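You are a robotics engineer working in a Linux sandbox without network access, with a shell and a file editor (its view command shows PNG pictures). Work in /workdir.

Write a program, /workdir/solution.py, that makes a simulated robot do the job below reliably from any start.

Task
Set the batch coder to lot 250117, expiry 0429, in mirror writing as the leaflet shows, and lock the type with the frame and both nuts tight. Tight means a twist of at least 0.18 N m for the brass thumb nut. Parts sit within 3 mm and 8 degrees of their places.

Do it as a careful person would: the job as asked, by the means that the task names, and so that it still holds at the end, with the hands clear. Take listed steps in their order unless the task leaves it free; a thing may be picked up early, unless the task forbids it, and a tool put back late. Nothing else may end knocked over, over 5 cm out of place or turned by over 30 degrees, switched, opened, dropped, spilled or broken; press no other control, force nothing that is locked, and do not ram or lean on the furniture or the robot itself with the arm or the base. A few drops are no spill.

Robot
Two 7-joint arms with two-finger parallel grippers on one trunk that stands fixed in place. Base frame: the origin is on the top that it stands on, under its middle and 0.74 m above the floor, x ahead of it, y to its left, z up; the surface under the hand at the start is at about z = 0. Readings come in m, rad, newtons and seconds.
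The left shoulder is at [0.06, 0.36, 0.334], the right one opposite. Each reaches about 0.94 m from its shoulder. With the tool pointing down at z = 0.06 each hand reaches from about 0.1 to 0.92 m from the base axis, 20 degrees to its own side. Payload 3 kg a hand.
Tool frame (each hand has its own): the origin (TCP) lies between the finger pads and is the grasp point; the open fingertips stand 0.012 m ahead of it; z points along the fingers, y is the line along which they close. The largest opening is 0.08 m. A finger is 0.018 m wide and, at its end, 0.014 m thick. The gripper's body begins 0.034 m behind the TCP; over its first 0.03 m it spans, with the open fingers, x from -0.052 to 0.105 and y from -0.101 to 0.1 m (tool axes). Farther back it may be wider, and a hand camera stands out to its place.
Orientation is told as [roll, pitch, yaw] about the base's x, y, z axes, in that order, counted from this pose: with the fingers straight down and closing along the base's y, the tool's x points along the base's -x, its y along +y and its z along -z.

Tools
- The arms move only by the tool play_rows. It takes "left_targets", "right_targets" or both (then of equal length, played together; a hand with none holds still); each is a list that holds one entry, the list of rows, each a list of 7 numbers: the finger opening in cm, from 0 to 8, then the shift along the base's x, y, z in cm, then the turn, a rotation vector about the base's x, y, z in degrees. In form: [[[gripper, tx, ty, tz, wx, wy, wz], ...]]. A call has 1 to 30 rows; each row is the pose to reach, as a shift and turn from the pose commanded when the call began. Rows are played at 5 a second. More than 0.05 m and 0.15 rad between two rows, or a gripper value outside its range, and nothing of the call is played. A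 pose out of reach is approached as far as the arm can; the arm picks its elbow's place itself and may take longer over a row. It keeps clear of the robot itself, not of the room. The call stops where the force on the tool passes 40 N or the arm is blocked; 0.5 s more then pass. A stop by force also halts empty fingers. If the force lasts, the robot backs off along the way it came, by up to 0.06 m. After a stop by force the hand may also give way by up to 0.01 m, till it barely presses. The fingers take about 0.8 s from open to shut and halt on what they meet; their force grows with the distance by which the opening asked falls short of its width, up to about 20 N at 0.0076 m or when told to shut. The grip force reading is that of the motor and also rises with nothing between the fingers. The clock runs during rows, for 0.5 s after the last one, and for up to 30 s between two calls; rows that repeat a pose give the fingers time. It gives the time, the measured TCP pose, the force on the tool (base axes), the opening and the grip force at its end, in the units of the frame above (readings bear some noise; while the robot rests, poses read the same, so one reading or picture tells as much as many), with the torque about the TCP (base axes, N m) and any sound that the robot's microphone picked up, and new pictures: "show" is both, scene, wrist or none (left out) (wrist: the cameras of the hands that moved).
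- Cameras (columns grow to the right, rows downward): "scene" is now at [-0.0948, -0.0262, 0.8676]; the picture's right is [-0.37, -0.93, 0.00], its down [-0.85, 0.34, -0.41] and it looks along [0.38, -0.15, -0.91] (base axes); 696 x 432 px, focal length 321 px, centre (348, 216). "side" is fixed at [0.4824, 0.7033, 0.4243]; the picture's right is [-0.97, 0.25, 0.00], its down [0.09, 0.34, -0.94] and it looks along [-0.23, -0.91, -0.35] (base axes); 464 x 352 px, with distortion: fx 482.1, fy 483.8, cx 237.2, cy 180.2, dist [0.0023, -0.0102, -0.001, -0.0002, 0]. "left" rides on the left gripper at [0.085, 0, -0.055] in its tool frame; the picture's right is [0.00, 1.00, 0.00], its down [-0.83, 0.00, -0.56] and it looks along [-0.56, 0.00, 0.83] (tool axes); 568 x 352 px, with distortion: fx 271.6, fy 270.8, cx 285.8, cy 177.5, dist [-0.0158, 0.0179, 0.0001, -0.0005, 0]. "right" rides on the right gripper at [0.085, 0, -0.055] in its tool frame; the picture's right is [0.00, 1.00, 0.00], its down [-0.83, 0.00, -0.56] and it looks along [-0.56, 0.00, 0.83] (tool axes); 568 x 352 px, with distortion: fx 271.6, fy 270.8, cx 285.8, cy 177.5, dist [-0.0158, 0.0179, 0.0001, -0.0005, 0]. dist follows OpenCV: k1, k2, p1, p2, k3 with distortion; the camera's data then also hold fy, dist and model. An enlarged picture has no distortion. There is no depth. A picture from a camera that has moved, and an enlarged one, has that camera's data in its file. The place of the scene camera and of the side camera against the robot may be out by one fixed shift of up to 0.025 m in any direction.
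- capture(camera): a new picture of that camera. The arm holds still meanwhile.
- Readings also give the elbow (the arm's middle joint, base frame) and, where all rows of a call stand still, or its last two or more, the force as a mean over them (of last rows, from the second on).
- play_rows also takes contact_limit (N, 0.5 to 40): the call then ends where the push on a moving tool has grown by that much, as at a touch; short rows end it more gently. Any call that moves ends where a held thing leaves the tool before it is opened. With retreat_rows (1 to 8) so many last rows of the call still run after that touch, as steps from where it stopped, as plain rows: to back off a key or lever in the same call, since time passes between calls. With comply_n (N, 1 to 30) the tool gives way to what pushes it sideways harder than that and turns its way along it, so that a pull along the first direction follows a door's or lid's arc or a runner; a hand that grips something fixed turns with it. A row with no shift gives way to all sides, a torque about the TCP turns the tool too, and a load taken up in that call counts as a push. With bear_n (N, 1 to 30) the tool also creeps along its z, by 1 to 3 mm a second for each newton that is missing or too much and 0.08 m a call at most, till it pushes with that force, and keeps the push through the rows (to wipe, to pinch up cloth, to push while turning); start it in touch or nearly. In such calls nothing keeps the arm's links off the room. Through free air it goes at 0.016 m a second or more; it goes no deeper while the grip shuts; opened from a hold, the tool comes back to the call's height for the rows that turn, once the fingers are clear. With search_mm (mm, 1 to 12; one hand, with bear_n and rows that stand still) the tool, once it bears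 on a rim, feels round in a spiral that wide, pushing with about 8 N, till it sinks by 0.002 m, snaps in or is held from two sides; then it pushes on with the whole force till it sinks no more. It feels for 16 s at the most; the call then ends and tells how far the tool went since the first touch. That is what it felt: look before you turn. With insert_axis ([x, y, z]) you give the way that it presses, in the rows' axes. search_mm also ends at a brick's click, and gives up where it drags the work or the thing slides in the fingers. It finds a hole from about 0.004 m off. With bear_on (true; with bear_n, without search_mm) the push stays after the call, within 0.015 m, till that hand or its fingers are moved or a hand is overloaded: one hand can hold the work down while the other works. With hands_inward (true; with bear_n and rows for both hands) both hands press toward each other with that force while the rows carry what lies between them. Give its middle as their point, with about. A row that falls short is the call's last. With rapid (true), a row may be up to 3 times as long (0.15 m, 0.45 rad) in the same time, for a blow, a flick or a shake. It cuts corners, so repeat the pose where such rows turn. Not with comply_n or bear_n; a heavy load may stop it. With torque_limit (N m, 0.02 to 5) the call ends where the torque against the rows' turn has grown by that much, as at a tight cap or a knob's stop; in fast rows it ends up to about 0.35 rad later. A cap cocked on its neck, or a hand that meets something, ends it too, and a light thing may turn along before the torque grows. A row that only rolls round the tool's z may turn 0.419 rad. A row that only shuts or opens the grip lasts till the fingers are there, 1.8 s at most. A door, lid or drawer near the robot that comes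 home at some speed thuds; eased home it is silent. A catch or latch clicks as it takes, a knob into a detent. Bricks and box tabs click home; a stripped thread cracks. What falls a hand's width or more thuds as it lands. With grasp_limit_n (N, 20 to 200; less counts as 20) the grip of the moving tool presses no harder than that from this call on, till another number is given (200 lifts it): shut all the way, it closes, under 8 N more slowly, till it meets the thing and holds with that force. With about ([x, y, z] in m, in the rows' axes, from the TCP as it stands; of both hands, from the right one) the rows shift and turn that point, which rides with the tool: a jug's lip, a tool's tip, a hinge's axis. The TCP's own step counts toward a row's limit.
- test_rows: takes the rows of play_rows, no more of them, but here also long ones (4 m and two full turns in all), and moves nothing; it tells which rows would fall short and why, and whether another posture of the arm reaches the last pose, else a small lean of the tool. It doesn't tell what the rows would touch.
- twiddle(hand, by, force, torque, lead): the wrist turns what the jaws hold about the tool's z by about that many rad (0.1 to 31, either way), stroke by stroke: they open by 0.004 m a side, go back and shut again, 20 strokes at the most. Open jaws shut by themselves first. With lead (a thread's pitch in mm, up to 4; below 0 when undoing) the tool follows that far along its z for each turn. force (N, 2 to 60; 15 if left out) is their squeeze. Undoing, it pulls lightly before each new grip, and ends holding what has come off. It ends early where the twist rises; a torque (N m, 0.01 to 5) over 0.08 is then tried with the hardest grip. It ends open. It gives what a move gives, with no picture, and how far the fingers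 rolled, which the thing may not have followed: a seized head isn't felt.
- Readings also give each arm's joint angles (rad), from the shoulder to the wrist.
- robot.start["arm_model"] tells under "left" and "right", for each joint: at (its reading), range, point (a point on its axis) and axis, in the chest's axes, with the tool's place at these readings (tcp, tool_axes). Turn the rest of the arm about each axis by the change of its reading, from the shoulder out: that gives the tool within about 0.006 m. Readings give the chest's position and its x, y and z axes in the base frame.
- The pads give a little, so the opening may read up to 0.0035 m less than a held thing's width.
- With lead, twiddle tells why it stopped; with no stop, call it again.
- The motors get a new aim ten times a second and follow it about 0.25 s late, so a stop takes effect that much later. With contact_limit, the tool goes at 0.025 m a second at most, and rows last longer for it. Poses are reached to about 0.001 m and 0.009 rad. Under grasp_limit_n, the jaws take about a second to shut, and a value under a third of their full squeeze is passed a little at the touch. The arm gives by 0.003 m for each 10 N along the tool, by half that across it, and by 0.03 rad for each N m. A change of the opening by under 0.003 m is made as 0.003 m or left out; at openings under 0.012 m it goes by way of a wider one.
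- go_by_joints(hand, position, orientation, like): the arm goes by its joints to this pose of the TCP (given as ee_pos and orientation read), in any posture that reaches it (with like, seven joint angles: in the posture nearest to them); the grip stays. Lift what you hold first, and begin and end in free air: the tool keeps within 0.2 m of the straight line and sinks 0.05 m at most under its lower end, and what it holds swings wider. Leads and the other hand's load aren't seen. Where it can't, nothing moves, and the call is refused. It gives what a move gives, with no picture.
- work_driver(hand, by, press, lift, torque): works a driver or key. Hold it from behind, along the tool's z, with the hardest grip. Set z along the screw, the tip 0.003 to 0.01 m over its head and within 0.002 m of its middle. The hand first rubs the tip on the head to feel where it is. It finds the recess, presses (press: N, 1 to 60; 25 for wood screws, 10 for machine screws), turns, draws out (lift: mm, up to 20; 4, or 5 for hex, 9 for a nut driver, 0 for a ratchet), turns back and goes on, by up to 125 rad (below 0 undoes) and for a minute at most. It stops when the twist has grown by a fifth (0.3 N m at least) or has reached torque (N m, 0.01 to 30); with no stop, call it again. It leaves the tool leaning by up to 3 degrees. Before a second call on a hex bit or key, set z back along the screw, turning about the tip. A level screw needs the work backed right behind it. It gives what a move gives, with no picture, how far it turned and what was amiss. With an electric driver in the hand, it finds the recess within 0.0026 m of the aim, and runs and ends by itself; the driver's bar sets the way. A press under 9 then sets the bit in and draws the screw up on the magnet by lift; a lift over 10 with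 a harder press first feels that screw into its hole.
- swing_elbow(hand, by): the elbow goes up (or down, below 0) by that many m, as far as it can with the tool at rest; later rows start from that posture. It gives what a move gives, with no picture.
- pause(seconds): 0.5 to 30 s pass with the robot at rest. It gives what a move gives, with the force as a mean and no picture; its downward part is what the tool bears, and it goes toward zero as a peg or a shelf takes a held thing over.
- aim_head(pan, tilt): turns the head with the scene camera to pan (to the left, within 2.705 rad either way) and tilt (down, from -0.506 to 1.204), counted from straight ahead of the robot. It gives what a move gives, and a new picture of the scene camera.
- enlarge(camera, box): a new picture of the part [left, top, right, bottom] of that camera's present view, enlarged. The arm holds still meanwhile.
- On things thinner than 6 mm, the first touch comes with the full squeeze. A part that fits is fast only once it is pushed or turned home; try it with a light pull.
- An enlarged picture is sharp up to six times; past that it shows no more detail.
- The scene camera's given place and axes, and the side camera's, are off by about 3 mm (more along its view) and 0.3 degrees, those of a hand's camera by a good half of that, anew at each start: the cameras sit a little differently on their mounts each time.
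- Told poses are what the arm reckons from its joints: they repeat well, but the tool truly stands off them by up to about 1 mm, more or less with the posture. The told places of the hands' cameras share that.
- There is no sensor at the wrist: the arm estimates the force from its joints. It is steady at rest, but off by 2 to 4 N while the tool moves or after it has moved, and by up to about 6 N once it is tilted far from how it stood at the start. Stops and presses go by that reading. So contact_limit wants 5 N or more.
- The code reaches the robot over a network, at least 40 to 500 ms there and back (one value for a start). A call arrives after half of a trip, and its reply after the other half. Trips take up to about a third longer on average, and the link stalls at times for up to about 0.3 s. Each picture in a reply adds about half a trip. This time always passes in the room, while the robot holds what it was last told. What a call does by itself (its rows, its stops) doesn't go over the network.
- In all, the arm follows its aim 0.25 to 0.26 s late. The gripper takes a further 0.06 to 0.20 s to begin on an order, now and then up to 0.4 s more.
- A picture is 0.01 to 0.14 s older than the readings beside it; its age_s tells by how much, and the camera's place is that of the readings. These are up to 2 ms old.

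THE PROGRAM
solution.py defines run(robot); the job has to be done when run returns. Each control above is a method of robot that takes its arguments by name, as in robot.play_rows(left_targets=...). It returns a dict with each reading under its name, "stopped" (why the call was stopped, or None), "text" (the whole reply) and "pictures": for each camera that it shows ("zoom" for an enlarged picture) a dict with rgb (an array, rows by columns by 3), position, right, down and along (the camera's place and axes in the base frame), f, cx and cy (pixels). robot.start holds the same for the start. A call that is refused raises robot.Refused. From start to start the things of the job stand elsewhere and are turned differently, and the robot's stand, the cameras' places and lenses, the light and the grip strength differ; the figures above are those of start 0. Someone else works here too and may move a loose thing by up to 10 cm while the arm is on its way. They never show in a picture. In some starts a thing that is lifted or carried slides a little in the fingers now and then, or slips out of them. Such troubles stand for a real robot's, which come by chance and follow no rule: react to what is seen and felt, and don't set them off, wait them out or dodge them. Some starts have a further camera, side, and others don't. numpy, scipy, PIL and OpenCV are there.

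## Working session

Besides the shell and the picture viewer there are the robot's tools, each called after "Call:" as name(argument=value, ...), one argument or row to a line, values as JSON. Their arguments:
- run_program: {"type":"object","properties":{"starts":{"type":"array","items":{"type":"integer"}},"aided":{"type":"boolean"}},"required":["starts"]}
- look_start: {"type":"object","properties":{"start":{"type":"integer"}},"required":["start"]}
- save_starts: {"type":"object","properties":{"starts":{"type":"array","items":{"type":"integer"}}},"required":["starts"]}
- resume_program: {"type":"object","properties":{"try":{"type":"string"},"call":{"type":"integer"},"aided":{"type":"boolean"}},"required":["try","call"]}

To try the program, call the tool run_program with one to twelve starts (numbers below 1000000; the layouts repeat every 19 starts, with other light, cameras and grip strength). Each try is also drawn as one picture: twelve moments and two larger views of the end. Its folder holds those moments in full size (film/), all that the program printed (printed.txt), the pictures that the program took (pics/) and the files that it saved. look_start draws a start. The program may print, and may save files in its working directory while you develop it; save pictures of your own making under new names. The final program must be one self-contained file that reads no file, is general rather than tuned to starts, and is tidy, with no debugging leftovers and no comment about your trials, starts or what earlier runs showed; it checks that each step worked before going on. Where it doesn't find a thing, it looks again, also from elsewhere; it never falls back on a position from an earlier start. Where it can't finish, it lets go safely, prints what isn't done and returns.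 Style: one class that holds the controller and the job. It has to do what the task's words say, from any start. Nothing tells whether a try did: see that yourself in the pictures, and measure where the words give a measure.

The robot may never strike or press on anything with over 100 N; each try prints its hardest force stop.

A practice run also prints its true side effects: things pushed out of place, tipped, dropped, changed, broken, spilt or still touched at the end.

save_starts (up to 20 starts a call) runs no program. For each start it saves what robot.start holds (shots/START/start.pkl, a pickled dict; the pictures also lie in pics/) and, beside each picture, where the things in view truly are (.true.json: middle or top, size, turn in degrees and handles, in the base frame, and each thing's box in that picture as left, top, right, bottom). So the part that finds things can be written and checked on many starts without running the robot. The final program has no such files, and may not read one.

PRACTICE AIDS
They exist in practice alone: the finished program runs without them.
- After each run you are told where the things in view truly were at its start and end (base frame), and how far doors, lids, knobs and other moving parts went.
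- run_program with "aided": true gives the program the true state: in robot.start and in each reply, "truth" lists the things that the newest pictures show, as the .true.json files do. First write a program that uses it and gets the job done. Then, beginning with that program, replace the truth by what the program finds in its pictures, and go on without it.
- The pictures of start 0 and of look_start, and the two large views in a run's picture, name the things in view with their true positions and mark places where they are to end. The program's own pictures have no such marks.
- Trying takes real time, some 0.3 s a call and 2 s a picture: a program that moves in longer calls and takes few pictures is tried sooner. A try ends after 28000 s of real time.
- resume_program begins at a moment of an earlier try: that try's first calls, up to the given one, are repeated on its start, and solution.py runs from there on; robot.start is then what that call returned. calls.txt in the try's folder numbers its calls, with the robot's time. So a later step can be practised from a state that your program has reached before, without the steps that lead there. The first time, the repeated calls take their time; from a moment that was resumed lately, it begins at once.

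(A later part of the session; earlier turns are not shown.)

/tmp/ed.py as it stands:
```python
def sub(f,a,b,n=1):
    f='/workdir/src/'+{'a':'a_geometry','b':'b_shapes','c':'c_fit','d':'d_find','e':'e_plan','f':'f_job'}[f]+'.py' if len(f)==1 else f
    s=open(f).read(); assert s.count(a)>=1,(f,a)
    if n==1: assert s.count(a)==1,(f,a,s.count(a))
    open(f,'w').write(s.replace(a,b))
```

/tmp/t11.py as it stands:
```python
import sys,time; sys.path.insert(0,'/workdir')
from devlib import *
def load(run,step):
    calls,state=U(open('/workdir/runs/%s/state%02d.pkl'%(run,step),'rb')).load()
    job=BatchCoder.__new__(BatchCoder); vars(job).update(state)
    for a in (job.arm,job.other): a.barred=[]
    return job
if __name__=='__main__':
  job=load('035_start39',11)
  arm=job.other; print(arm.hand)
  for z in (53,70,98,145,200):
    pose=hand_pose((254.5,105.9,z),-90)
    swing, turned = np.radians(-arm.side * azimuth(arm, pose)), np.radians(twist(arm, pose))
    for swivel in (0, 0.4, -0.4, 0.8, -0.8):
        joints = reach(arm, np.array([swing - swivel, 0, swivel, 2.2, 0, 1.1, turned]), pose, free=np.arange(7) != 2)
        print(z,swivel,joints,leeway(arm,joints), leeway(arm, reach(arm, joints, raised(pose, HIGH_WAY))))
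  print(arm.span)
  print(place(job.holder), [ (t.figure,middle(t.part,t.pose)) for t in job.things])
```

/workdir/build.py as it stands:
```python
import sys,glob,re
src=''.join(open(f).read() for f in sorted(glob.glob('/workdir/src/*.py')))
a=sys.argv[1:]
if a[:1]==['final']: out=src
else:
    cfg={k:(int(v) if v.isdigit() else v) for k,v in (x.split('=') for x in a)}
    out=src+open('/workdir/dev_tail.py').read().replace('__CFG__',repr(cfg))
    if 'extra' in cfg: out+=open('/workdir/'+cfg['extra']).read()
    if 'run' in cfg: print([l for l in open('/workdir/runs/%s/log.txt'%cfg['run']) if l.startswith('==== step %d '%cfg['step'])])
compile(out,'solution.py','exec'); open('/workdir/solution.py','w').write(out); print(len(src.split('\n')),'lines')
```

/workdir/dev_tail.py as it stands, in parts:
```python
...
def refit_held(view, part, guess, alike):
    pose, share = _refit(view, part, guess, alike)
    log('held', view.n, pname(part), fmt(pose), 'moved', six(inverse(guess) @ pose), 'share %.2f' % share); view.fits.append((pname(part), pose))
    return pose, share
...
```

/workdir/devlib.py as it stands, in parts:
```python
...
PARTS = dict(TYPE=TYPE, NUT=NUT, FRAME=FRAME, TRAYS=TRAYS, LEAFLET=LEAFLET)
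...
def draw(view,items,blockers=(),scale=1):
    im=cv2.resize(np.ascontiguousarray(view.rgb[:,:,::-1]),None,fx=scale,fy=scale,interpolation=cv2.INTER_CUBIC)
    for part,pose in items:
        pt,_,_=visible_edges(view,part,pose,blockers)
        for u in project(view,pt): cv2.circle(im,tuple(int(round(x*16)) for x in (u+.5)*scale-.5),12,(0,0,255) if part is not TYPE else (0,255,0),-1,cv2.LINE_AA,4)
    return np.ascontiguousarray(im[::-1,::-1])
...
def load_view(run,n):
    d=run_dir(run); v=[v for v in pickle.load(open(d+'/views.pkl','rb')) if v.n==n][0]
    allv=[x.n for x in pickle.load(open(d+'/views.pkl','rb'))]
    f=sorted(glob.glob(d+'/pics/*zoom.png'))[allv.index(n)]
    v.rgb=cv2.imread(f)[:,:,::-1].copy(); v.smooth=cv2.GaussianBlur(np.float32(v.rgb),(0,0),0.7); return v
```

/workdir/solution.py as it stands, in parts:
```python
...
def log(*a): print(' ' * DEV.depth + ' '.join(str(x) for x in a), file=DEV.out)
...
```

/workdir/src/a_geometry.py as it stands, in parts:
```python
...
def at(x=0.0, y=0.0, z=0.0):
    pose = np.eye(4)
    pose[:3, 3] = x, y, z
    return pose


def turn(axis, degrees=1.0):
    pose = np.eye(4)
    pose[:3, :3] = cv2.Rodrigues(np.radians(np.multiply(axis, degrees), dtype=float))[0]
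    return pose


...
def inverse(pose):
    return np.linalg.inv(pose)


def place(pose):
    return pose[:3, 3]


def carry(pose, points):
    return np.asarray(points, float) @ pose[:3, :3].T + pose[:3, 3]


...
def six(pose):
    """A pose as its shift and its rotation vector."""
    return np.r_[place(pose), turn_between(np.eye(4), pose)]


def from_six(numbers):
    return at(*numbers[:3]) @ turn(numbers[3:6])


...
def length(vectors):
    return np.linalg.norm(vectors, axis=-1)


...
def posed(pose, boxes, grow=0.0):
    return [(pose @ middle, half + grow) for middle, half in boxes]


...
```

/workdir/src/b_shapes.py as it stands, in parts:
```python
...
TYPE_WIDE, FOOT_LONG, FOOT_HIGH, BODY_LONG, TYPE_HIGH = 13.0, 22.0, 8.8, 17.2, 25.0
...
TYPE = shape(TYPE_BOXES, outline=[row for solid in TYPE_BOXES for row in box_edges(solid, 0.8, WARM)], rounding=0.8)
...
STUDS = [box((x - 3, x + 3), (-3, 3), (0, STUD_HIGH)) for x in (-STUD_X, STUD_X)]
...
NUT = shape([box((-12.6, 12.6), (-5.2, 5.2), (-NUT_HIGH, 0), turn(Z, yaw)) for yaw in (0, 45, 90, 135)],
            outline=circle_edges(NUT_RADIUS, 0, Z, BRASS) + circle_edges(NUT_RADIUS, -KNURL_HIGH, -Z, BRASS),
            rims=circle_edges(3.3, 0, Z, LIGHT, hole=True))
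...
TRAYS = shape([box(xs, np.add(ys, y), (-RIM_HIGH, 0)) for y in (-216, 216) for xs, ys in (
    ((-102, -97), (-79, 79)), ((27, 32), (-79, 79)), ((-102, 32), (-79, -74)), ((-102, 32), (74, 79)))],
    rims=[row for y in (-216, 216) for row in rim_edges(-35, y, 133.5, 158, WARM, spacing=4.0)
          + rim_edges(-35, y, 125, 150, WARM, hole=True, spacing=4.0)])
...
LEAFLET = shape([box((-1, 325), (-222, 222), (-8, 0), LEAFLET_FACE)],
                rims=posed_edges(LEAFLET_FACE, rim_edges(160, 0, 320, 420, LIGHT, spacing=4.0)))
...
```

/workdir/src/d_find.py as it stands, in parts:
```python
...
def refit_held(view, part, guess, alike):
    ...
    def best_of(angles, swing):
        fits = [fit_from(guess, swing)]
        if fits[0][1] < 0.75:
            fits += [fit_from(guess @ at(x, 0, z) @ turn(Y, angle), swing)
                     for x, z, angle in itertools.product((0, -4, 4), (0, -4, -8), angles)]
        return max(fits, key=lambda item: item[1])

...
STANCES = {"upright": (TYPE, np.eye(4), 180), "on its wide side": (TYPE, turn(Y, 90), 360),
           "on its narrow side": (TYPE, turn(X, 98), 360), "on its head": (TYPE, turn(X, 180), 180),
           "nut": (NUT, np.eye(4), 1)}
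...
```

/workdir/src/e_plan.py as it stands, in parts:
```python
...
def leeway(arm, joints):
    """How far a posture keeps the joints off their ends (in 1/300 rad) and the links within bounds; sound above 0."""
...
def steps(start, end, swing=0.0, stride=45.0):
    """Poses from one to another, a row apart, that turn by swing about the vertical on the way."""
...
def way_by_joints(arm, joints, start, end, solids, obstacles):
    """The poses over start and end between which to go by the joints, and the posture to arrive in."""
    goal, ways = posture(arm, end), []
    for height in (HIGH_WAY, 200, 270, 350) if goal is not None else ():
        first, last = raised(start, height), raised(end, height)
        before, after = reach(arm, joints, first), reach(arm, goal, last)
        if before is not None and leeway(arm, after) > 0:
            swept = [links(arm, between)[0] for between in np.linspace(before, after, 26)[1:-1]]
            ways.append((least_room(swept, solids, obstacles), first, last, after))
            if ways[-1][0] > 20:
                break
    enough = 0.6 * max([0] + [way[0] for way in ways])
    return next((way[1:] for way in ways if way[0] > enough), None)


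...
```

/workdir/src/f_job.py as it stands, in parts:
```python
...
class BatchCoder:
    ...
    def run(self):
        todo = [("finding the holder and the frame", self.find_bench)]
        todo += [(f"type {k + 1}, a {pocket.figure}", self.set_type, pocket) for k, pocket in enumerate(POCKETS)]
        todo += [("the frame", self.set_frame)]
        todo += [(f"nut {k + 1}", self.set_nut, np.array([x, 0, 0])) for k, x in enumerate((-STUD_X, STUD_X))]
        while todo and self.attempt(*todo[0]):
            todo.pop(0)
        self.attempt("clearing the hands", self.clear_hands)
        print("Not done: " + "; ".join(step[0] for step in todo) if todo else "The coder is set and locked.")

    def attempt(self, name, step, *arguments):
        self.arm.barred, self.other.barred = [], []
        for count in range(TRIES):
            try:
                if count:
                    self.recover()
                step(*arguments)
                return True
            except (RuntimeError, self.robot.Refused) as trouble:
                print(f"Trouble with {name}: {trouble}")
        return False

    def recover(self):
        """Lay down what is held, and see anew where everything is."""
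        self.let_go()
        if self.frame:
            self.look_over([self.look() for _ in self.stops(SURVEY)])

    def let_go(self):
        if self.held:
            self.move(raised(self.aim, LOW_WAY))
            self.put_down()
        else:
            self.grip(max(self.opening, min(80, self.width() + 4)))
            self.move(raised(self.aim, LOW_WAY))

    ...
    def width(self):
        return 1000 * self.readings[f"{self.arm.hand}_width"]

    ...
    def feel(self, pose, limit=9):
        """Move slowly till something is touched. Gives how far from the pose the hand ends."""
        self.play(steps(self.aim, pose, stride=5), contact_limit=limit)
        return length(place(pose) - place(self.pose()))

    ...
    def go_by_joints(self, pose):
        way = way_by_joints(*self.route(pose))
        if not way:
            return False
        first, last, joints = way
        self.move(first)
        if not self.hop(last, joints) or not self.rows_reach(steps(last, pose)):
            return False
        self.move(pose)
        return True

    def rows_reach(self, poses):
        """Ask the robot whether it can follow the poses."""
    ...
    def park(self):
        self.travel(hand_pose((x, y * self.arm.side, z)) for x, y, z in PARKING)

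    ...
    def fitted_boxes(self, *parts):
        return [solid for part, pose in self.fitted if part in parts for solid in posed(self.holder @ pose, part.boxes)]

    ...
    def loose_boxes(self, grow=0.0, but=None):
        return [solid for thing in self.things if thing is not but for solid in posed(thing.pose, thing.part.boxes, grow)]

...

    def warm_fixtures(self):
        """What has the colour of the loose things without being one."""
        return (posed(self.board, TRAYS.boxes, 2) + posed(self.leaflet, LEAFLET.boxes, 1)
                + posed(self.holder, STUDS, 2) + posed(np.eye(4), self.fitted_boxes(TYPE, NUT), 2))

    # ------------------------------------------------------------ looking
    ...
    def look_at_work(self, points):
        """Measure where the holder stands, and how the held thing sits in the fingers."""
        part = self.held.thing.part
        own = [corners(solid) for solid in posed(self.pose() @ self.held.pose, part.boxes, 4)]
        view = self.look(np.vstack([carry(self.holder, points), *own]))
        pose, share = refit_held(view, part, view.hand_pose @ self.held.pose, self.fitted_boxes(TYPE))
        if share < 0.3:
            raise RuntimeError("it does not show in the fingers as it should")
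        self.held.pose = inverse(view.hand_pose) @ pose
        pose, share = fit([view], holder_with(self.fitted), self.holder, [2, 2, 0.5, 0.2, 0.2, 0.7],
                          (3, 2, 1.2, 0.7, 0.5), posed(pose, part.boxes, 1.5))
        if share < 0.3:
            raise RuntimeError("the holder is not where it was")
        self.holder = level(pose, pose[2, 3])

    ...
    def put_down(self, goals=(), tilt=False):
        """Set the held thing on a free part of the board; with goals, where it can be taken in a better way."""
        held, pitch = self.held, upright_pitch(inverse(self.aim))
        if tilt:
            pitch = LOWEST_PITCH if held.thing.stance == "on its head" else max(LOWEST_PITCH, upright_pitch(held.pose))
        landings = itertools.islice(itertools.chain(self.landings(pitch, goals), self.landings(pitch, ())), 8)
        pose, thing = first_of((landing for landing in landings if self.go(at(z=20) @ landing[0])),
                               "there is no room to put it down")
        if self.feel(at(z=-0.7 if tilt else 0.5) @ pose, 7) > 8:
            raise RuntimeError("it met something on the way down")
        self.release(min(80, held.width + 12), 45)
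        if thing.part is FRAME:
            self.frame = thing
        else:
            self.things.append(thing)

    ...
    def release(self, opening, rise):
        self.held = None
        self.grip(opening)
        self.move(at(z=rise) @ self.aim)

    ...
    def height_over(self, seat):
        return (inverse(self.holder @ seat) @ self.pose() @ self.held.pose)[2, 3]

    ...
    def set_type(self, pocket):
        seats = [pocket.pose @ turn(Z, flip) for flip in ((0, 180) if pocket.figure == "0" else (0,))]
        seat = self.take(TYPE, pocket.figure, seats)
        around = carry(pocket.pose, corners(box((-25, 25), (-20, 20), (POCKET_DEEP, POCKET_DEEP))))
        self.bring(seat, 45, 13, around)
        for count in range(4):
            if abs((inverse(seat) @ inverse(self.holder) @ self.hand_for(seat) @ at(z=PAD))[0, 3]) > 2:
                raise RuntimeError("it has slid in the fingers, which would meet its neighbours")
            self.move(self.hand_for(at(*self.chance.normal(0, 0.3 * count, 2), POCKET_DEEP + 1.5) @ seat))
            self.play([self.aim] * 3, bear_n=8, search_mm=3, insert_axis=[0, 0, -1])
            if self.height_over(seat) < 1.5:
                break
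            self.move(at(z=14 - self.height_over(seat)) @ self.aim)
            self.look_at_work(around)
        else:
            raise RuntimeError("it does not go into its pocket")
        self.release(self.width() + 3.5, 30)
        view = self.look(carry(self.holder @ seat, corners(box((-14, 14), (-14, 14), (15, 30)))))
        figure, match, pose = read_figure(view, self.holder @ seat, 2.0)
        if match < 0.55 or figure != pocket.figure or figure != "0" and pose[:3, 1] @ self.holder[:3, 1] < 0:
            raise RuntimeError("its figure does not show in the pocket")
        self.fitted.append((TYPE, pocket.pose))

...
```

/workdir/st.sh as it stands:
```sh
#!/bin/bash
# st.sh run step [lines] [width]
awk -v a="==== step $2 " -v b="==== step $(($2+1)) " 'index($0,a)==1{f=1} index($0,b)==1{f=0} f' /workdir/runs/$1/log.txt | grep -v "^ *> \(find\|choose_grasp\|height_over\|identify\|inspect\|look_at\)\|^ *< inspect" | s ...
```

View /workdir/v/m.png

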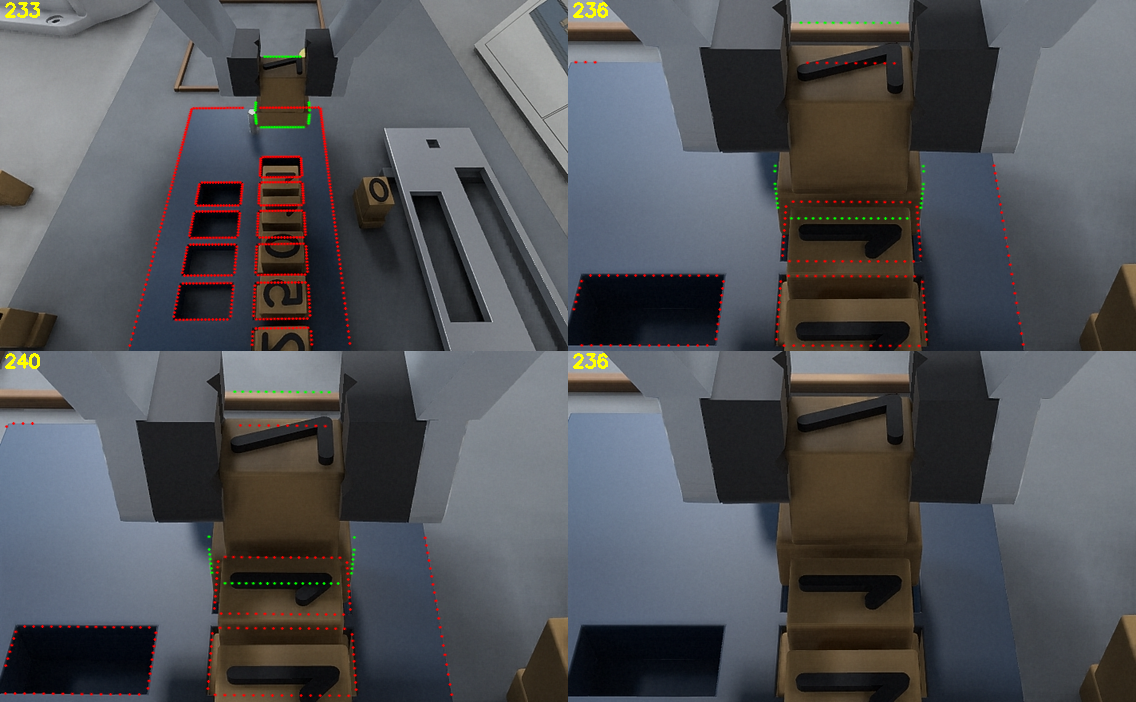

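```bash
cd /workdir; ./st.sh 038_start54 6 32,42 200; for f in runs/03[3-8]*/log.txt; do grep -A3 "> put_down.*True" $f | grep "contac=7" -B1 | sed 's/  */ /g; s/\[ /[/g' | cut -c1-135 | sed "s#^#${f:5:11}#"; done | grep -v -- "--$"; grep -n "PALM\b" -B1 -A6 src/b_shapes.py | head -40
```

```text
 .187 237.6 l 5 contac=7 [437.5 175.1 42.4] [0.3 -32.7 -60.1] F [-0.1, -0.4, 0.1] Tz -0.31 w 16.0 38.2 q3 0.2 q7 -159 row 5 (left hand): the force on the tool changed by as much as was asked; the comm
 ! RuntimeError('it met something on the way down')
> recover
 .188 238.5 l 2 [436.9 176.1 91.5] [0.2 -32.7 -60. ] F [0.5, -1.2, -1.3] Tz -0.12 w 16.0 38.3 q3 0.2 q7 -145 
 > put_down
 .190 239.8 l 3 [438.3 175.4 53.8] [-0.4 -32.9 -59.7] F [-0.6, -0.1, 1.4] Tz 0.06 w 16.0 38.2 q3 0.2 q7 -155 
 .191 241.2 l 4 contac=7 [437.8 175.4 42.2] [-0.4 -32.8 -59.7] F [-0.2, 0.8, 2.3] Tz 0.13 w 16.0 37.8 q3 0.2 q7 -158 row 4 (left hand): the force on the tool changed by as much as was asked; the comma
 > release 28.20 45
 .192 242.2 l 1 grasp_=50 [437.8 175.4 42.1] [-0.4 -32.8 -59.7] F [0.3, 0.5, 0.2] Tz 0.12 w 28.0 0.0 q3 0.2 q7 -158 
 .193 243.2 l 2 [437.5 175.7 87. ] [-0.5 -32.8 -59.6] F [0.3, -0.5, -0.4] Tz -0.01 w 28.0 0.2 q3 0.2 q7 -145 
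 .195 247.4 l 17 [430.2 169.2 279.7] [0.1 24.8 -0.4] F [-0.3, 0.0, -0.7] Tz -0.17 w 79.7 0.1 q3 0.3 q7 18 
033_start1/ .159 217.7 l 28 [417.4 340.3 54.3] [-0.3 -32.9 -59.7] F [-0.2, -0.4, 1.3] Tz 0.03 w 16.5 20.9 q3 -0.1 q7 -156 
033_start1/ .160 219.6 l 5 contac=7 [417.6 340.1 37.5] [-0.3 -32.8 -59.7] F [-1.1, -0.1, 1.1] Tz 0.08 w 16.3 20.7 q3 -0.1 q7 -160 row 5 (left hand
033_start1/ .199 269.7 l 27 [417.2 340.7 53.6] [0. -32.9 -60.3] F [-0.7, -0.2, 0.9] Tz 0.15 w 16.5 20.9 q3 0.3 q7 -158 
033_start1/ .200 271.8 l 5 contac=7 [417. 340.7 35.1] [0. -32.9 -60. ] F [-0.3, -0.2, 1.0] Tz 0.12 w 16.5 20.9 q3 0.2 q7 -163 row 5 (left hand): t
033_start9/ .267 324.7 r 24 [466.1 -287.3 55.9] [0.1 -32.9 29.9] F [0.9, 1.0, -1.4] Tz -0.26 w 16.1 34.8 q3 0.2 q7 -166 
033_start9/ .268 326.4 r 5 contac=7 [466.3 -287. 35.3] [0.1 -32.8 29.9] F [0.9, 0.4, -0.8] Tz -0.12 w 16.1 34.0 q3 0.1 q7 -169 
034_start20 .164 260.4 l 15 [404.8 280.3 54.5] [0.7 -33.1 -90.2] F [-0.8, 0.0, 1.7] Tz 0.05 w 20.8 26.0 q3 -0.3 q7 -158 
034_start20 .165 262.4 l 5 contac=7 [404.2 280.6 33.4] [0. -32.8 -89.9] F [-0.8, -1.2, 1.6] Tz 0.12 w 20.8 25.8 q3 -0.3 q7 -162 
034_start28 .198 229.5 r 24 [467. -259.5 55.9] [0. -33. 30.2] F [-0.1, -1.4, -0.8] Tz 0.1 w 16.4 30.5 q3 0.0 q7 -164 
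034_start28 .199 231.1 r 5 contac=7 [466.1 -259.7 35.3] [0.1 -33. 30.2] F [-0.5, 0.1, 2.2] Tz 0.16 w 16.4 30.2 q3 0.0 q7 -166 
034_start28 .307 384.6 r 29 [470.2 -258. 56.8] [-0.2 -33. 60.4] F [1.4, -1.3, -1.7] Tz 0.21 w 12.4 30.1 q3 0.3 q7 -152 
034_start28 .308 386.3 r 5 contac=7 [470. -258. 36.2] [-0.1 -33. 59.8] F [-1.5, -1.5, 0.0] Tz 0.14 w 12.4 29.6 q3 0.3 q7 -158 
035_start19 .269 351.0 l 22 [435.8 163.9 54.8] [-0.2 -32.9 -59.8] F [-0.8, 0.9, 0.8] Tz -0.16 w 16.3 25.5 q3 -0.4 q7 -146 
035_start19 .270 352.9 l 5 contac=7 [435.6 162.7 37. ] [-0.2 -32.9 -59.8] F [-2.5, 0.3, 2.3] Tz -0.1 w 16.3 25.8 q3 -0.4 q7 -148 row 5 (left hand)
035_start19 .499 668.0 l 13 [439.3 160.5 54.5] [-0.2 -32.8 -89.6] F [0.6, 1.1, -0.4] Tz -0.09 w 16.3 26.0 q3 0.3 q7 -146 
035_start19 .500 669.8 l 5 contac=7 [439.7 160.8 37.1] [-0.2 -32.7 -89.7] F [0.0, 1.6, 2.9] Tz -0.06 w 16.3 26.3 q3 0.3 q7 -150 row 5 (left hand):
035_start35 .186 292.8 l 17 [437.6 174.1 54.6] [-0.1 -33.1 -60. ] F [-1.7, -0.4, -0.3] Tz 0.29 w 15.8 45.0 q3 0.1 q7 -155 
035_start35 .187 294.7 l 5 contac=7 [436.3 173.3 39. ] [-0.1 -33. -60.1] F [-1.4, -0.1, 0.8] Tz 0.38 w 15.8 45.5 q3 0.1 q7 -158 row 5 (left hand):
035_start39 .128 172.2 r 22 [405.9 -148.1 55.4] [0.2 -33.2 90. ] F [-0.4, -0.2, 0.6] Tz -0.07 w 21.0 24.2 q3 0.1 q7 -150 
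035_start39 .129 174.0 r 5 contac=7 [405.6 -148. 35.4] [0.3 -33.2 90. ] F [-0.8, 0.2, 0.4] Tz -0.05 w 21.0 23.8 q3 0.1 q7 -155 
035_start39 .193 295.0 l 13 [405.3 282.2 54.1] [0.4 -33.3 -90.1] F [-0.4, -0.2, -0.3] Tz 0.23 w 16.2 24.7 q3 -0.5 q7 -158 
035_start39 .194 296.9 l 5 contac=7 [405.9 281.6 37.2] [-0.1 -32.7 -89.9] F [-0.2, -1.3, 1.2] Tz 0.17 w 16.2 24.0 q3 -0.4 q7 -161 row 5 (left hand
035_start39 .434 648.5 l 15 [405.2 296.3 54.3] [0.4 -32.8 -90.1] F [-0.1, -0.7, 0.6] Tz 0.16 w 16.2 23.9 q3 -0.4 q7 -158 
035_start39 .435 650.5 l 5 contac=7 [405.8 296.5 35. ] [0.3 -32.8 -90.1] F [2.1, 1.6, 0.0] Tz 0.21 w 16.2 24.0 q3 -0.4 q7 -162 row 5 (left hand): 
035_start47 .218 330.5 r 24 [465.8 -287. 54.7] [0.1 -33.1 30.1] F [0.1, 0.0, 0.3] Tz -0.01 w 16.1 43.3 q3 -0.1 q7 -158 
035_start47 .219 332.4 r 5 contac=7 [465.1 -286.6 35.2] [0.1 -33.1 30.1] F [0.7, 0.0, -0.1] Tz 0.01 w 16.1 43.2 q3 -0.1 q7 -161 
035_start47 .305 495.0 r 23 [439.5 -370.8 48.1] [-0.1 -32.8 90.1] F [-1.1, -0.2, 0.6] Tz -0.03 w 12.3 43.0 q3 -0.2 q7 -157 
035_start47 .306 497.3 r 5 contac=7 [439.7 -370.8 27.9] [-0.1 -32.7 90.1] F [-0.5, -1.4, 1.6] Tz -0.07 w 12.3 42.9 q3 -0.2 q7 -160 row 5 (right ha
035_start47 .373 621.6 r 18 [447.3 -266.8 59.1] [-0.1 -33.1 60.1] F [0.4, -0.2, -0.3] Tz -0.02 w 11.7 43.2 q3 -0.0 q7 -152 
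035_start47 .374 623.6 r 5 contac=7 [447.1 -266.8 38.6] [-0.1 -33. 60.1] F [0.0, 0.7, 0.2] Tz -0.01 w 11.7 43.2 q3 -0.1 q7 -156 
035_start47 .449 756.1 l 12 [435.2 156.4 55.5] [-0.1 -33.1 -59.9] F [-2.0, -2.7, 0.1] Tz 0.25 w 16.1 43.5 q3 0.5 q7 -167 
035_start47 .450 758.5 l 5 contac=7 [435.3 156.7 35.6] [-0.1 -33.1 -60. ] F [-2.5, -1.7, 1.9] Tz 0.31 w 16.1 42.8 q3 0.5 q7 -172 row 5 (left hand)
038_start36 .484 639.8 r 26 [394.1 -201.5 56.4] [-0.1 -32.9 119.8] F [0.3, -1.9, -1.2] Tz -0.2 w 16.2 24.3 q3 -0.1 q7 -156 
038_start36 .485 641.4 r 5 contac=7 [394.1 -201.5 36. ] [-0.1 -32.9 119.8] F [0.1, -1.2, 0.0] Tz -0.2 w 16.2 23.8 q3 -0.1 q7 -159 
038_start54 .186 236.1 l 17 [437.9 174.9 54.2] [0.3 -32.8 -60.1] F [-1.3, 0.2, 1.2] Tz 0.11 w 16.2 38.0 q3 0.2 q7 -157 
038_start54 .187 237.6 l 5 contac=7 [437.5 175.1 42.4] [0.3 -32.7 -60.1] F [-0.1, -0.4, 0.1] Tz -0.31 w 16.0 38.2 q3 0.2 q7 -159 row 5 (left hand)
5-TIP = 12.0  # how far the fingertips stand ahead of the tool's origin
6:PALM = [box((-20, 20), (-102, 102), (-34, -52)), box((-32, 32), (-102, 102), (-52, -100)),
7-        box((-28, -53), (-32, 32), (-42, -84)), box((-14, 14), (-15, 15), (-15, 15), at(90, 0, -62) @ turn(Y, -34)),
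8-        box((30, 85), (-8, 8), (-60, -95)), box((-60, 60), (-60, 60), (-100, -260))]
9-
10-
11-def fingers(opening):
12-    boxes = []
```

```bash
cd /workdir; cat sv.py; sed -n 67,227p src/d_find.py
```

```text
# sv.py run cols scale n1 n2 ... : montage of views with fits drawn
import sys; from devlib import *; from mont import mont
run=sys.argv[1]; ims=[]
d=run_dir(run); V=pickle.load(open(d+'/views.pkl','rb')); F=sorted(glob.glob(d+'/pics/*zoom.png'))
for n in sys.argv[4:]:
    plain=n.endswith('p'); n=int(n.rstrip('p'))
    k=[v.n for v in V].index(n); v=V[k]; v.rgb=cv2.imread(F[k-len(V)])[:,:,::-1].copy()
    P=dict(PARTS,HOLDER=holder_with([]))
    im=draw(v,[] if plain else [(P[a],b) for a,b in v.fits],scale=float(sys.argv[3])); cv2.putText(im,str(n),(4,16),0,.6,(0,255,255),2); ims.append(im)
mont(ims,'v/m.png',int(sys.argv[2]))
# ---------------------------------------------------------------- finding and reading types and nuts

GLYPH_CELL, PATCH_CELL = 0.25, 0.6
STANCES = {"upright": (TYPE, np.eye(4), 180), "on its wide side": (TYPE, turn(Y, 90), 360),
           "on its narrow side": (TYPE, turn(X, 98), 360), "on its head": (TYPE, turn(X, 180), 180),
           "nut": (NUT, np.eye(4), 1)}


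def draw_figure(strokes):
    points = lattice(5.25, 7.5, GLYPH_CELL)
    image = np.zeros(points.shape[:2], np.float32)
    for stroke in strokes:
        spots = np.rint((np.array(stroke) - points[0, 0, :2]) / GLYPH_CELL * 16).astype(np.int32)
        cv2.polylines(image, [spots], False, 1.0, 8, cv2.LINE_8, 4)
    return cv2.GaussianBlur(image, (0, 0), 2)


FIGURES = {figure: draw_figure(strokes) for figure, strokes in STROKES.items()}


def read_figure(view, pose, slack=0.75):
    """The figure on a type, how well it matches, and the type's pose with y toward the figure's top."""
    face = carry(pose, lattice(5.25 + slack, 7.5 + slack, GLYPH_CELL) + (TYPE_HIGH + 0.6) * Z)
    ink = cv2.GaussianBlur(-sample(view.smooth[..., 0], project(view, face)), (0, 0), 1)
    match, figure, flip = max((cv2.matchTemplate(image, pattern, cv2.TM_CCOEFF_NORMED).max(), figure, flip)
                              for figure, pattern in FIGURES.items()
                              for flip, image in ((0, ink), (180, ink[::-1, ::-1].copy())))
    return figure, match, pose @ turn(Z, flip)


def faces(view, pose):
    """Whether a type's figure shows in a view."""
    top = carry(pose, TYPE_HIGH * Z)
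    return unit(place(view.pose) - top) @ pose[:3, 2] > 0.35 and in_picture(view, project(view, top), 8)


def chroma(view):
    return (view.smooth @ WARM) / (view.smooth.sum(-1) + 30)


def warmth(view):
    """From 0 to 1, how far each pixel has the colour of wood or brass, or the glare of brass."""
    red, green, blue = view.smooth.transpose(2, 0, 1)
    glare = (np.minimum(red, green) > max(225, 1.35 * np.median(green))) & (red > blue + 12)
    return np.clip((chroma(view) - view.tint - 0.07) / 0.08 + 3 * glare, 0, 1).astype(np.float32)


def middle(part, pose):
    return carry(pose, 0.5 * TYPE_HIGH * Z if part is TYPE else -0.5 * NUT_HIGH * Z if part is NUT else 0 * Z)


def lowest(part, pose):
    return min(corners(solid)[:, 2].min() for solid in posed(pose, part.boxes))


def resting(part, pose, point, height):
    """The pose shifted so that the part stands over the point, on a surface of that height."""
    shift = np.subtract(point[:2], middle(part, pose)[:2])
    return at(*shift, height - lowest(part, pose)) @ pose


def stance_of(part, pose):
    if part is not TYPE:
        return "nut" if part is NUT else "frame"
    axis = np.abs(pose[2, :3]).argmax()
    return ("on its wide side", "on its narrow side", "upright" if pose[2, 2] > 0 else "on its head")[axis]


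def warm_spots(view, known):
    """The places of warm patches in a wide view that none of the known boxes accounts for."""
    mask = cv2.morphologyEx(np.uint8(warmth(view) > 0.5), cv2.MORPH_CLOSE, np.ones((3, 3)))
    points = on_level(view, np.stack([columns, rows], -1), 0.0)
    mask[rows, columns] = ~hidden(place(view.pose), points, [*view.blockers, *known])
    _, _, stats, centres = cv2.connectedComponentsWithStats(cv2.morphologyEx(mask, cv2.MORPH_OPEN, np.ones((3, 3))))
    points = on_level(view, centres[1:], BOARD_HIGH + 10)
    areas = stats[1:, cv2.CC_STAT_AREA] * (carry(inverse(view.pose), points)[:, 2] / view.focal[0]) ** 2
    return list(points[(areas > 90) & (areas < 5000)])


def patch_of(view, point, known):
    """A small picture round a point: 1 where it is warm, -1 where it is not, 0 where that tells nothing."""
    points = point + lattice(42, 42, PATCH_CELL) @ view.pose[:3, :3].T
    pixels = project(view, points)
    warm = cv2.morphologyEx(sample(warmth(view), pixels), cv2.MORPH_CLOSE, cv2.getStructuringElement(2, (7, 7)))
    image, eye = (2 * warm - 1) * in_picture(view, pixels, 0), place(view.pose)
    image[hidden(eye, points.reshape(-1, 3), view.blockers).reshape(image.shape)] = 0
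    image[hidden(eye, points.reshape(-1, 3), known, reach=2).reshape(image.shape) & (image > 0)] = 0
    return Record(view=view, image=np.float32(image), origin=pixels[0, 0], step=pixels[1, 1] - pixels[0, 0])


def silhouette(patch, part, pose):
    image = np.zeros_like(patch.image)
    for solid in posed(pose, part.boxes):
        spots = (project(patch.view, corners(solid)) - patch.origin) / patch.step
        cv2.fillConvexPoly(image, cv2.convexHull(np.rint(spots * 16).astype(np.int32)), 1.0, cv2.LINE_8, 4)
    return cv2.erode(image, np.ones((2, 2)))


def overlap(patch, part, pose):
    """From 0 to 1, how well a part's silhouette covers the warm patch that it lies on."""
    inside = silhouette(patch, part, pose) > 0
    near = cv2.dilate(np.uint8(inside), np.ones((15, 15))) > 0
    both = np.maximum(patch.image[inside], 0).sum()
    return both / (np.abs(patch.image[inside]).sum() + np.maximum(patch.image[near & ~inside], 0).sum() + 20)


def footings(view, pixel, above, supports):
    """Where the middle of a thing seen at a pixel may be, and the height of what it then stands on."""
    for solid in supports:
        height = top_of(solid)
        point = on_level(view, pixel, height + above)
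        if distance(point - above * Z, solid) < 2:
            yield point, height
            if height < BOARD_HIGH + 1:
                return


def recognise(view, point, supports, known):
    """Which type or nut a view shows near a point, and how it lies; None if there is none.

    supports are the boxes that it may stand on, the highest first; known are those of all else that is warm.
    """
    patch, shift, found = patch_of(view, point, known), 26, []
    for stance, (part, tilt, period) in STANCES.items():
        matches = []
        for yaw in range(0, period, 10):
            pose = turn(Z, yaw) @ tilt
            pose = at(*point - middle(part, pose)) @ pose
            pattern = silhouette(patch, part, pose)[shift:-shift, shift:-shift]
            _, best, _, spot = cv2.minMaxLoc(cv2.matchTemplate(patch.image, pattern, cv2.TM_CCORR))
            matches.append((best, yaw, pose, project(view, point) + np.subtract(spot, shift) * patch.step))
        matches.sort(key=lambda match: -match[0])
        others = [match for match in matches if abs(wrap((match[1] - matches[0][1]) * 360 / period)) > 50]
        for _, _, pose, pixel in matches[:1] + others[:1]:
            for spot, height in footings(view, pixel, point[2] - lowest(part, pose), supports):
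                found.append(examine(patch, part, stance, resting(part, pose, spot, height), height, known))
    best = max(found, key=lambda thing: thing.score, default=None)
    return best if best and best.score > 0.95 else None


def examine(patch, part, stance, guess, ground, known):
    """Fit one guess at a loose thing, read its figure, and score it."""
    upward = np.abs(guess[2, :3]) > 0.7
    spread = np.r_[np.where(upward, 1.0, 4), np.where(upward, 0.1 if part is NUT else 10, 2)]
    pose, share = fit([patch.view], part, guess, spread, (3, 2, 1.2, 0.8, 0.5), known)
    score, figure = 0.5 * share + overlap(patch, part, pose) - 0.1 * (stance == "on its head"), None
    if part is TYPE and faces(patch.view, pose):
        figure, match, pose = read_figure(patch.view, pose)
        score, figure = score + 0.6 * (match - 0.6), figure if match > 0.7 else None
    return Record(part=part, stance=stance, pose=pose, ground=ground, figure=figure, score=score, looks=0)


def has_gone(view, thing, blockers):
    """Whether a view shows the place of a type or nut, and shows it empty."""
    centre = middle(thing.part, thing.pose)
    points = centre + lattice(6, 6, 3).reshape(-1, 3)
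    pixels = project(view, points)
    if not in_picture(view, pixels, 10).all() or hidden(place(view.pose), points, [*view.blockers, *blockers]).any():
        return False
    return sample(warmth(view), pixels[None]).mean() < 0.15
```

```bash
cd /workdir; python3 - <<'E'
from devlib import *
V=pickle.load(open('runs/038_start54/views.pkl','rb')); print([v.n for v in V if 155<v.n<230])
def pose(c,yaw,zh,st):
    p=turn(Z,zh)@STANCES[st][1]; p[:3,3]=np.array(c)-carry(p,[0,0,TYPE_HIGH/2]); return p
ims=[draw(load_view('038_start54',162),[(TYPE,pose([183.2,-190.2,6.4],0,138,'on its wide side'))]),draw(load_view('038_start54',177),[(TYPE,pose([439.9,168,14.4],0,-91,'on its wide side'))])]
cv2.imwrite('v/m.png',np.hstack(ims))
E
```

```text
[159, 162, 163, 177, 178, 196, 199, 204, 207, 210, 213, 218, 221, 224, 225, 228]
```

View /workdir/v/m.png

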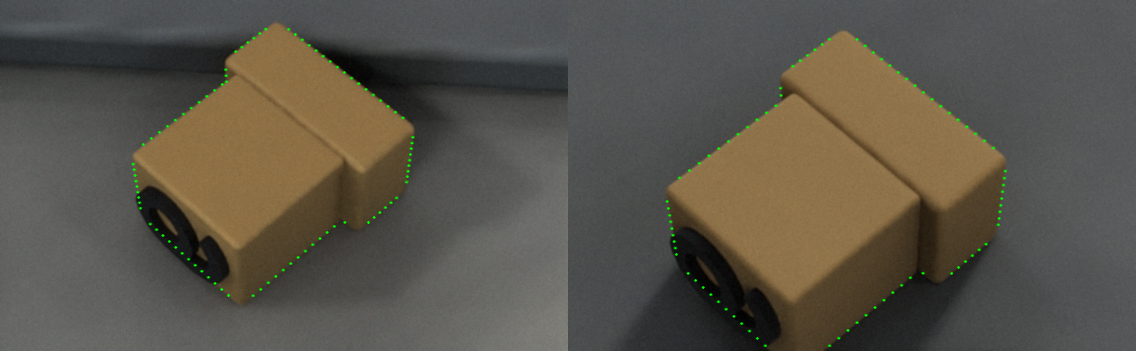

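```bash
cd /workdir; python3 - <<'E'
exec(open('/tmp/ed.py').read())
sub('f','@ pose, 7) > 8:','@ pose, 7) > 12:')
sub('f','''        pose, share = refit_held(view, part, view.hand_pose @ self.held.pose, self.fitted_boxes(TYPE))''',
'''        pose, share = refit_held(view, part, view.hand_pose @ self.held.pose, self.woodwork() + self.loose_boxes(2))''')
sub('f','''    def warm_fixtures(self):
        """What has the colour of the loose things without being one."""
        return (posed(self.board, TRAYS.boxes, 2) + posed(self.leaflet, LEAFLET.boxes, 1)
                + posed(self.holder, STUDS, 2) + posed(np.eye(4), self.fitted_boxes(TYPE, NUT), 2))
''','''    def woodwork(self):
        return posed(self.board, TRAYS.boxes, 2) + self.fitted_boxes(TYPE)

    def warm_fixtures(self):
        """What has the colour of the loose things without being one."""
        return (posed(self.board, TRAYS.boxes, 2) + posed(self.leaflet, LEAFLET.boxes, 1)
                + posed(self.holder, STUDS, 2) + posed(np.eye(4), self.fitted_boxes(TYPE, NUT), 2))
''')
sub('f','if self.height_over(seat) < 1.5:','if self.height_over(seat) < 1.5 + count:')
sub('f','''        if not way:
            return False
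        first, last, joints = way
''','''        if not way or not self.rows_reach(steps(self.aim, way[0])):
            return False
        first, last, joints = way
''')
sub('e','if before is not None and leeway(arm, after) > 0:','if leeway(arm, before) > min(0, leeway(arm, joints)) - 10 and leeway(arm, after) > 0:')
sub('f','''        self.attempt("clearing the hands", self.clear_hands)
''','''        if not self.attempt("clearing the hands", self.clear_hands) and self.held:
            self.attempt("letting go", self.lay_down_here)
''')
sub('f','except (RuntimeError, self.robot.Refused) as trouble:','except (RuntimeError, ValueError, self.robot.Refused) as trouble:')
sub('f','''        self.let_go()
        self.park()
''','''        self.let_go()
        self.park()

    def lay_down_here(self):
        self.feel(at(z=-self.aim[2, 3]) @ self.aim, 7)
        self.release(min(80, self.width() + 8), 45)
''')
E
cat > /tmp/t13.py <<'E'
import sys; sys.path.insert(0,'/workdir'); sys.path.insert(0,'/tmp')
from t11 import *
import re
# re-run the held fits of a run with the new list of alike things
for run in sys.argv[1:]:
  step=0; rows=[]
  for l in open('/workdir/runs/%s/log.txt'%run):
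    if l.startswith('==== step'): step=int(l.split()[2]); job=load(run,step); prev=None
    if l.strip().startswith('< pick True'): prev=None
    m=re.match(r' *held (\d+) (TYPE|NUT) .*moved \[(.*)\] share (.*)',l)
    if m:
        v=load_view(run,int(m[1])); part=PARTS[m[2]]; pose=v.fits[0][1]; moved=np.array(m[3].split(),float)
        guess=pose@inverse(from_six(moved))
        p,s=refit_held(v,part,guess,job.woodwork())
        d=six(inverse(guess)@p)
        if np.abs(d-moved).max()>0.3 or np.abs(moved[:3]).max()>1.5: print(run,m[1],m[2],'old',moved,m[4],'new',d,'%.2f'%s)
E
python3 /tmp/t13.py 038_start36 035_start47 035_start19
```

```text
038_start36 169 TYPE old [ 0.41  0.07  1.81  0.01  0.   -0.02] 0.89 new [ 0.4   0.09  1.82  0.01  0.   -0.02] 0.89
038_start36 172 TYPE old [-0.61  0.02 -1.76  0.   -0.    0.02] 1.00 new [-0.6   0.02 -1.77  0.01 -0.    0.  ] 1.00
038_start36 236 TYPE old [-0.47  0.01  3.03 -0.03 -0.   -0.06] 0.79 new [-0.12  0.01 -0.12 -0.   -0.    0.03] 1.00
038_start36 240 TYPE old [ 0.09  0.05  0.75 -0.07 -0.   -0.1 ] 0.78 new [ 0.46  0.02 -3.06  0.01  0.    0.01] 0.94
038_start36 244 TYPE old [-0.09 -0.05  0.38 -0.04 -0.   -0.08] 0.80 new [ 0.38 -0.05 -3.84 -0.   -0.    0.05] 0.94
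038_start36 248 TYPE old [-0.57  0.01 -0.02 -0.06 -0.   -0.11] 0.84 new [ 0.31 -0.04 -4.26  0.    0.    0.03] 0.91
038_start36 252 TYPE old [ 0.01 -0.04 -0.16 -0.06 -0.   -0.1 ] 0.84 new [ 0.91 -0.05 -4.2   0.01 -0.    0.02] 0.97
038_start36 345 TYPE old [ 0.08  0.07 -1.89  0.01  0.   -0.02] 1.00 new [ 0.14  0.07 -1.89  0.01  0.   -0.02] 1.00
038_start36 366 TYPE old [-0.06  0.    2.05  0.01  0.   -0.02] 0.89 new [-0.1  -0.03  2.08  0.01  0.   -0.02] 0.86
035_start47 86 TYPE old [-0.19  0.26 -1.53 -0.02 -0.   -0.01] 1.00 new [-0.19  0.26 -1.53 -0.02 -0.   -0.01] 1.00
035_start19 590 NUT old [-0.58 -0.01 -1.64 -0.02  0.    0.  ] 0.92 new [-0.55 -0.01 -1.66 -0.02  0.   -0.  ] 0.90
```

```bash
cd /workdir; sed -i 's/job.woodwork()/job.warm_fixtures()/' /tmp/t13.py; python3 /tmp/t13.py 038_start36 035_start47 035_start19
```

```text
038_start36 148 TYPE old [-0.08 -0.04  0.7   0.02 -0.    0.01] 0.93 new [ 0.75 -0.04 -0.98  0.    0.    0.01] 0.90
038_start36 151 TYPE old [ 0.03 -0.   -0.06 -0.    0.   -0.05] 1.00 new [-0.5   0.04  0.51 -0.01 11.02 -0.04] 1.00
038_start36 169 TYPE old [ 0.41  0.07  1.81  0.01  0.   -0.02] 0.89 new [ 0.44  0.09  1.79  0.01  0.   -0.02] 0.97
038_start36 172 TYPE old [-0.61  0.02 -1.76  0.   -0.    0.02] 1.00 new [ 0.69 -0.15 -3.1   0.    0.    0.02] 1.00
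038_start36 211 TYPE old [ 0.1  -0.   -0.13  0.06 -0.   -0.09] 1.00 new [ 0.79 -0.47 -7.21 -0.05  0.    0.18] 0.88
038_start36 236 TYPE old [-0.47  0.01  3.03 -0.03 -0.   -0.06] 0.79 new [  2.2    0.06  -0.15  -0.01 -12.1    0.07] 1.00
038_start36 240 TYPE old [ 0.09  0.05  0.75 -0.07 -0.   -0.1 ] 0.78 new [-0.29 -0.   -3.54  0.   -0.    0.  ] 0.85
038_start36 244 TYPE old [-0.09 -0.05  0.38 -0.04 -0.   -0.08] 0.80 new [ 0.03 -0.   -4.05  0.    0.    0.01] 0.85
038_start36 248 TYPE old [-0.57  0.01 -0.02 -0.06 -0.   -0.11] 0.84 new [-4.46 -0.   -7.29  0.01 -0.    0.01] 0.85
038_start36 252 TYPE old [ 0.01 -0.04 -0.16 -0.06 -0.   -0.1 ] 0.84 new [ 0.36  0.   -4.55  0.    0.    0.  ] 0.92
038_start36 302 TYPE old [-0.17 -0.01 -0.07  0.07  0.    0.11] 0.92 new [  3.91  -0.03   0.41   0.   -10.53  -0.01] 1.00
038_start36 345 TYPE old [ 0.08  0.07 -1.89  0.01  0.   -0.02] 1.00 new [ 0.39  0.08 -2.02  0.    0.   -0.01] 1.00
038_start36 348 TYPE old [ 0.17  0.01 -0.55 -0.02  0.    0.03] 0.98 new [ 0.87 -0.38 -7.58 -0.    0.    0.03] 0.72
038_start36 366 TYPE old [-0.06  0.    2.05  0.01  0.   -0.02] 0.89 new [-0.03  0.    2.03  0.01  0.   -0.01] 0.96
038_start36 369 TYPE old [-0.85  0.01 -1.42 -0.11  0.    0.41] 1.00 new [ 0.71  0.19 -3.04 -0.1   0.    0.25] 1.00
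038_start36 634 NUT old [ 1.3   0.19 -1.28 -0.    0.   -0.  ] 1.00 new [  3.92   0.02  -0.16   0.   -11.92   0.  ] 0.25
038_start36 637 NUT old [ 0.47 -0.15 -0.33  0.01  0.    0.  ] 0.74 new [ 5.73 -0.23 -6.29  0.   12.27 -0.  ] 0.29
035_start47 86 TYPE old [-0.19  0.26 -1.53 -0.02 -0.   -0.01] 1.00 new [-0.19  0.26 -1.53 -0.02 -0.   -0.01] 1.00
035_start19 142 TYPE old [-0.45  0.1   0.18 -0.06  0.    0.13] 1.00 new [-0.1   0.1  -0.24 -0.04  0.    0.07] 1.00
035_start19 165 TYPE old [-0.12 -0.04  0.3  -0.    0.    0.04] 1.00 new [ 0.19 -0.04  0.11  0.    0.   -0.  ] 1.00
035_start19 355 TYPE old [-0.08  0.09 -0.37  0.02 -0.    0.05] 0.83 new [ 0.24 -0.03 -0.08  0.03 -0.    0.05] 0.83
035_start19 397 TYPE old [-0.26 -0.07  0.69  0.02 -0.    0.04] 0.77 new [-0.97 -0.12 -0.03  0.02  0.    0.03] 0.75
035_start19 400 TYPE old [ 0.1   0.    0.15 -0.01 -0.   -0.02] 0.97 new [-0.29 -0.01 -0.1  -0.02 -0.   -0.03] 0.95
035_start19 517 TYPE old [ 0.98 -0.05  0.38  0.02  0.    0.03] 0.76 new [-5.14 -0.87 -6.07  0.03 -0.    0.01] 0.81
035_start19 590 NUT old [-0.58 -0.01 -1.64 -0.02  0.    0.  ] 0.92 new [-0.51 -0.01 -1.68 -0.03  0.    0.  ] 0.95
```

```bash
cd /workdir; python3 - <<'E'
exec(open('/tmp/ed.py').read())
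sub('d','''                     for x, z, angle in itertools.product((0, -4, 4), (0, -4, -8), angles)]
        return max(fits, key=lambda item: item[1])''','''                     for x, z, angle in itertools.product((0, -4, 4), (0, -4, -8), angles)]
        return max(fits, key=lambda item: item[1] - length(place(item[0]) - place(guess)) / 40)''')
sub('f','''    def woodwork(self):
        return posed(self.board, TRAYS.boxes, 2) + self.fitted_boxes(TYPE)

''','')
sub('f','''        pose, share = refit_held(view, part, view.hand_pose @ self.held.pose, self.woodwork() + self.loose_boxes(2))''',
'''        alike = posed(self.board, TRAYS.boxes, 2) + self.fitted_boxes(TYPE) + self.loose_boxes()
        pose, share = refit_held(view, part, view.hand_pose @ self.held.pose, alike)''')
E
sed -i 's/job.warm_fixtures()/posed(job.board,TRAYS.boxes,2)+job.fitted_boxes(TYPE)/' /tmp/t13.py; python3 /tmp/t13.py 035_start47 035_start39 034_start28; python3 build.py
```

```text
035_start47 86 TYPE old [-0.19  0.26 -1.53 -0.02 -0.   -0.01] 1.00 new [-0.19  0.26 -1.53 -0.02 -0.   -0.01] 1.00
035_start39 89 TYPE old [ 0.21  0.09  0.16  0.01 -0.    0.01] 1.00 new [ 2.3   0.   -2.5  -0.   -0.   -0.01] 0.13
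035_start39 209 TYPE old [ 0.2  -0.17  0.19  0.01  0.    0.  ] 0.74 new [ 0.14  0.17  0.14 -0.    0.   -0.  ] 0.02
035_start39 212 TYPE old [-0.21  0.05  0.16  0.02  0.   -0.01] 1.00 new [ 1.68 -1.13 -0.93  0.02 13.36  0.05] 0.59
035_start39 247 TYPE old [-0.09  0.14  0.54 -0.   -0.   -0.  ] 0.78 new [-4.65  0.    1.1   0.02 -0.    0.04] 0.42
035_start39 250 TYPE old [ 0.16 -0.01  0.1   0.02 -0.   -0.  ] 1.00 new [ 2.84 -0.77 -3.7  -0.   -0.   -0.08] 0.41
035_start39 335 TYPE old [ 0.86 -0.04  1.24  0.01  0.   -0.02] 0.89 new [-0.05 -0.02  0.    0.   -0.    0.  ] 0.00
035_start39 338 TYPE old [-0.5   0.03 -1.   -0.03 -0.    0.09] 1.00 new [-0.  0. -0. -0. -0.  0.] 0.00
035_start39 452 TYPE old [ 0.52 -0.18  0.54 -0.02  0.    0.05] 1.00 new [ 0.07 -0.01  0.12  0.    0.    0.  ] 0.00
035_start39 455 TYPE old [-0.03 -0.02  0.04 -0.04 -0.    0.08] 1.00 new [-0.09 -0.3  -0.37  0.01  0.   -0.  ] 0.12
035_start39 477 TYPE old [-0.07 -0.34  0.74 -0.02 -0.   -0.1 ] 0.96 new [-1.07 -0.    1.02 -0.   -0.   -0.  ] 0.00
035_start39 480 TYPE old [-0.4   0.03 -0.34 -0.04 -0.   -0.05] 0.94 new [ 0.8   0.   -0.78 -0.01  0.   -0.02] 0.08
035_start39 498 TYPE old [ 0.37  0.3   0.57  0.05 -0.    0.14] 1.00 new [-0.2   0.    0.5   0.   -0.    0.01] 0.06
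035_start39 519 TYPE old [ 0.26  0.23  0.52  0.03 -0.    0.1 ] 0.98 new [-0.01 -0.    0.01 -0.   -0.   -0.  ] 0.00
035_start39 522 TYPE old [-0.36 -0.   -0.21  0.05 -0.    0.06] 1.00 new [-0.  0.  0. -0. -0.  0.] 0.03
035_start39 540 TYPE old [-0.24  0.11  0.48  0.01 -0.    0.02] 0.90 new [ 0.01  0.   -0.01  0.    0.    0.  ] 0.00
035_start39 543 TYPE old [-0.04 -0.02 -0.04  0.02 -0.    0.08] 1.00 new [-0.67  0.7   0.   -0.01 -0.    0.03] 0.29
035_start39 709 TYPE old [-0.3  -0.18  0.85 -0.02 -0.   -0.06] 0.85 new [-0.8  -0.    1.27 -0.01 -0.   -0.02] 0.18
035_start39 712 TYPE old [-0.14 -0.03 -0.11 -0.04 -0.   -0.02] 0.89 new [0.43 0.22 0.35 0.05 0.   0.1 ] 1.00
035_start39 755 NUT old [ 0.7   0.   -1.72 -0.03  0.    0.  ] 0.98 new [ 0.47  0.11  0.6  -0.    0.    0.  ] 0.03
035_start39 758 NUT old [ 0.19 -0.03 -0.08 -0.03 -0.    0.  ] 0.92 new [ 1.88  0.35  1.72  0.   18.58  0.  ] 0.38
1608 lines
```

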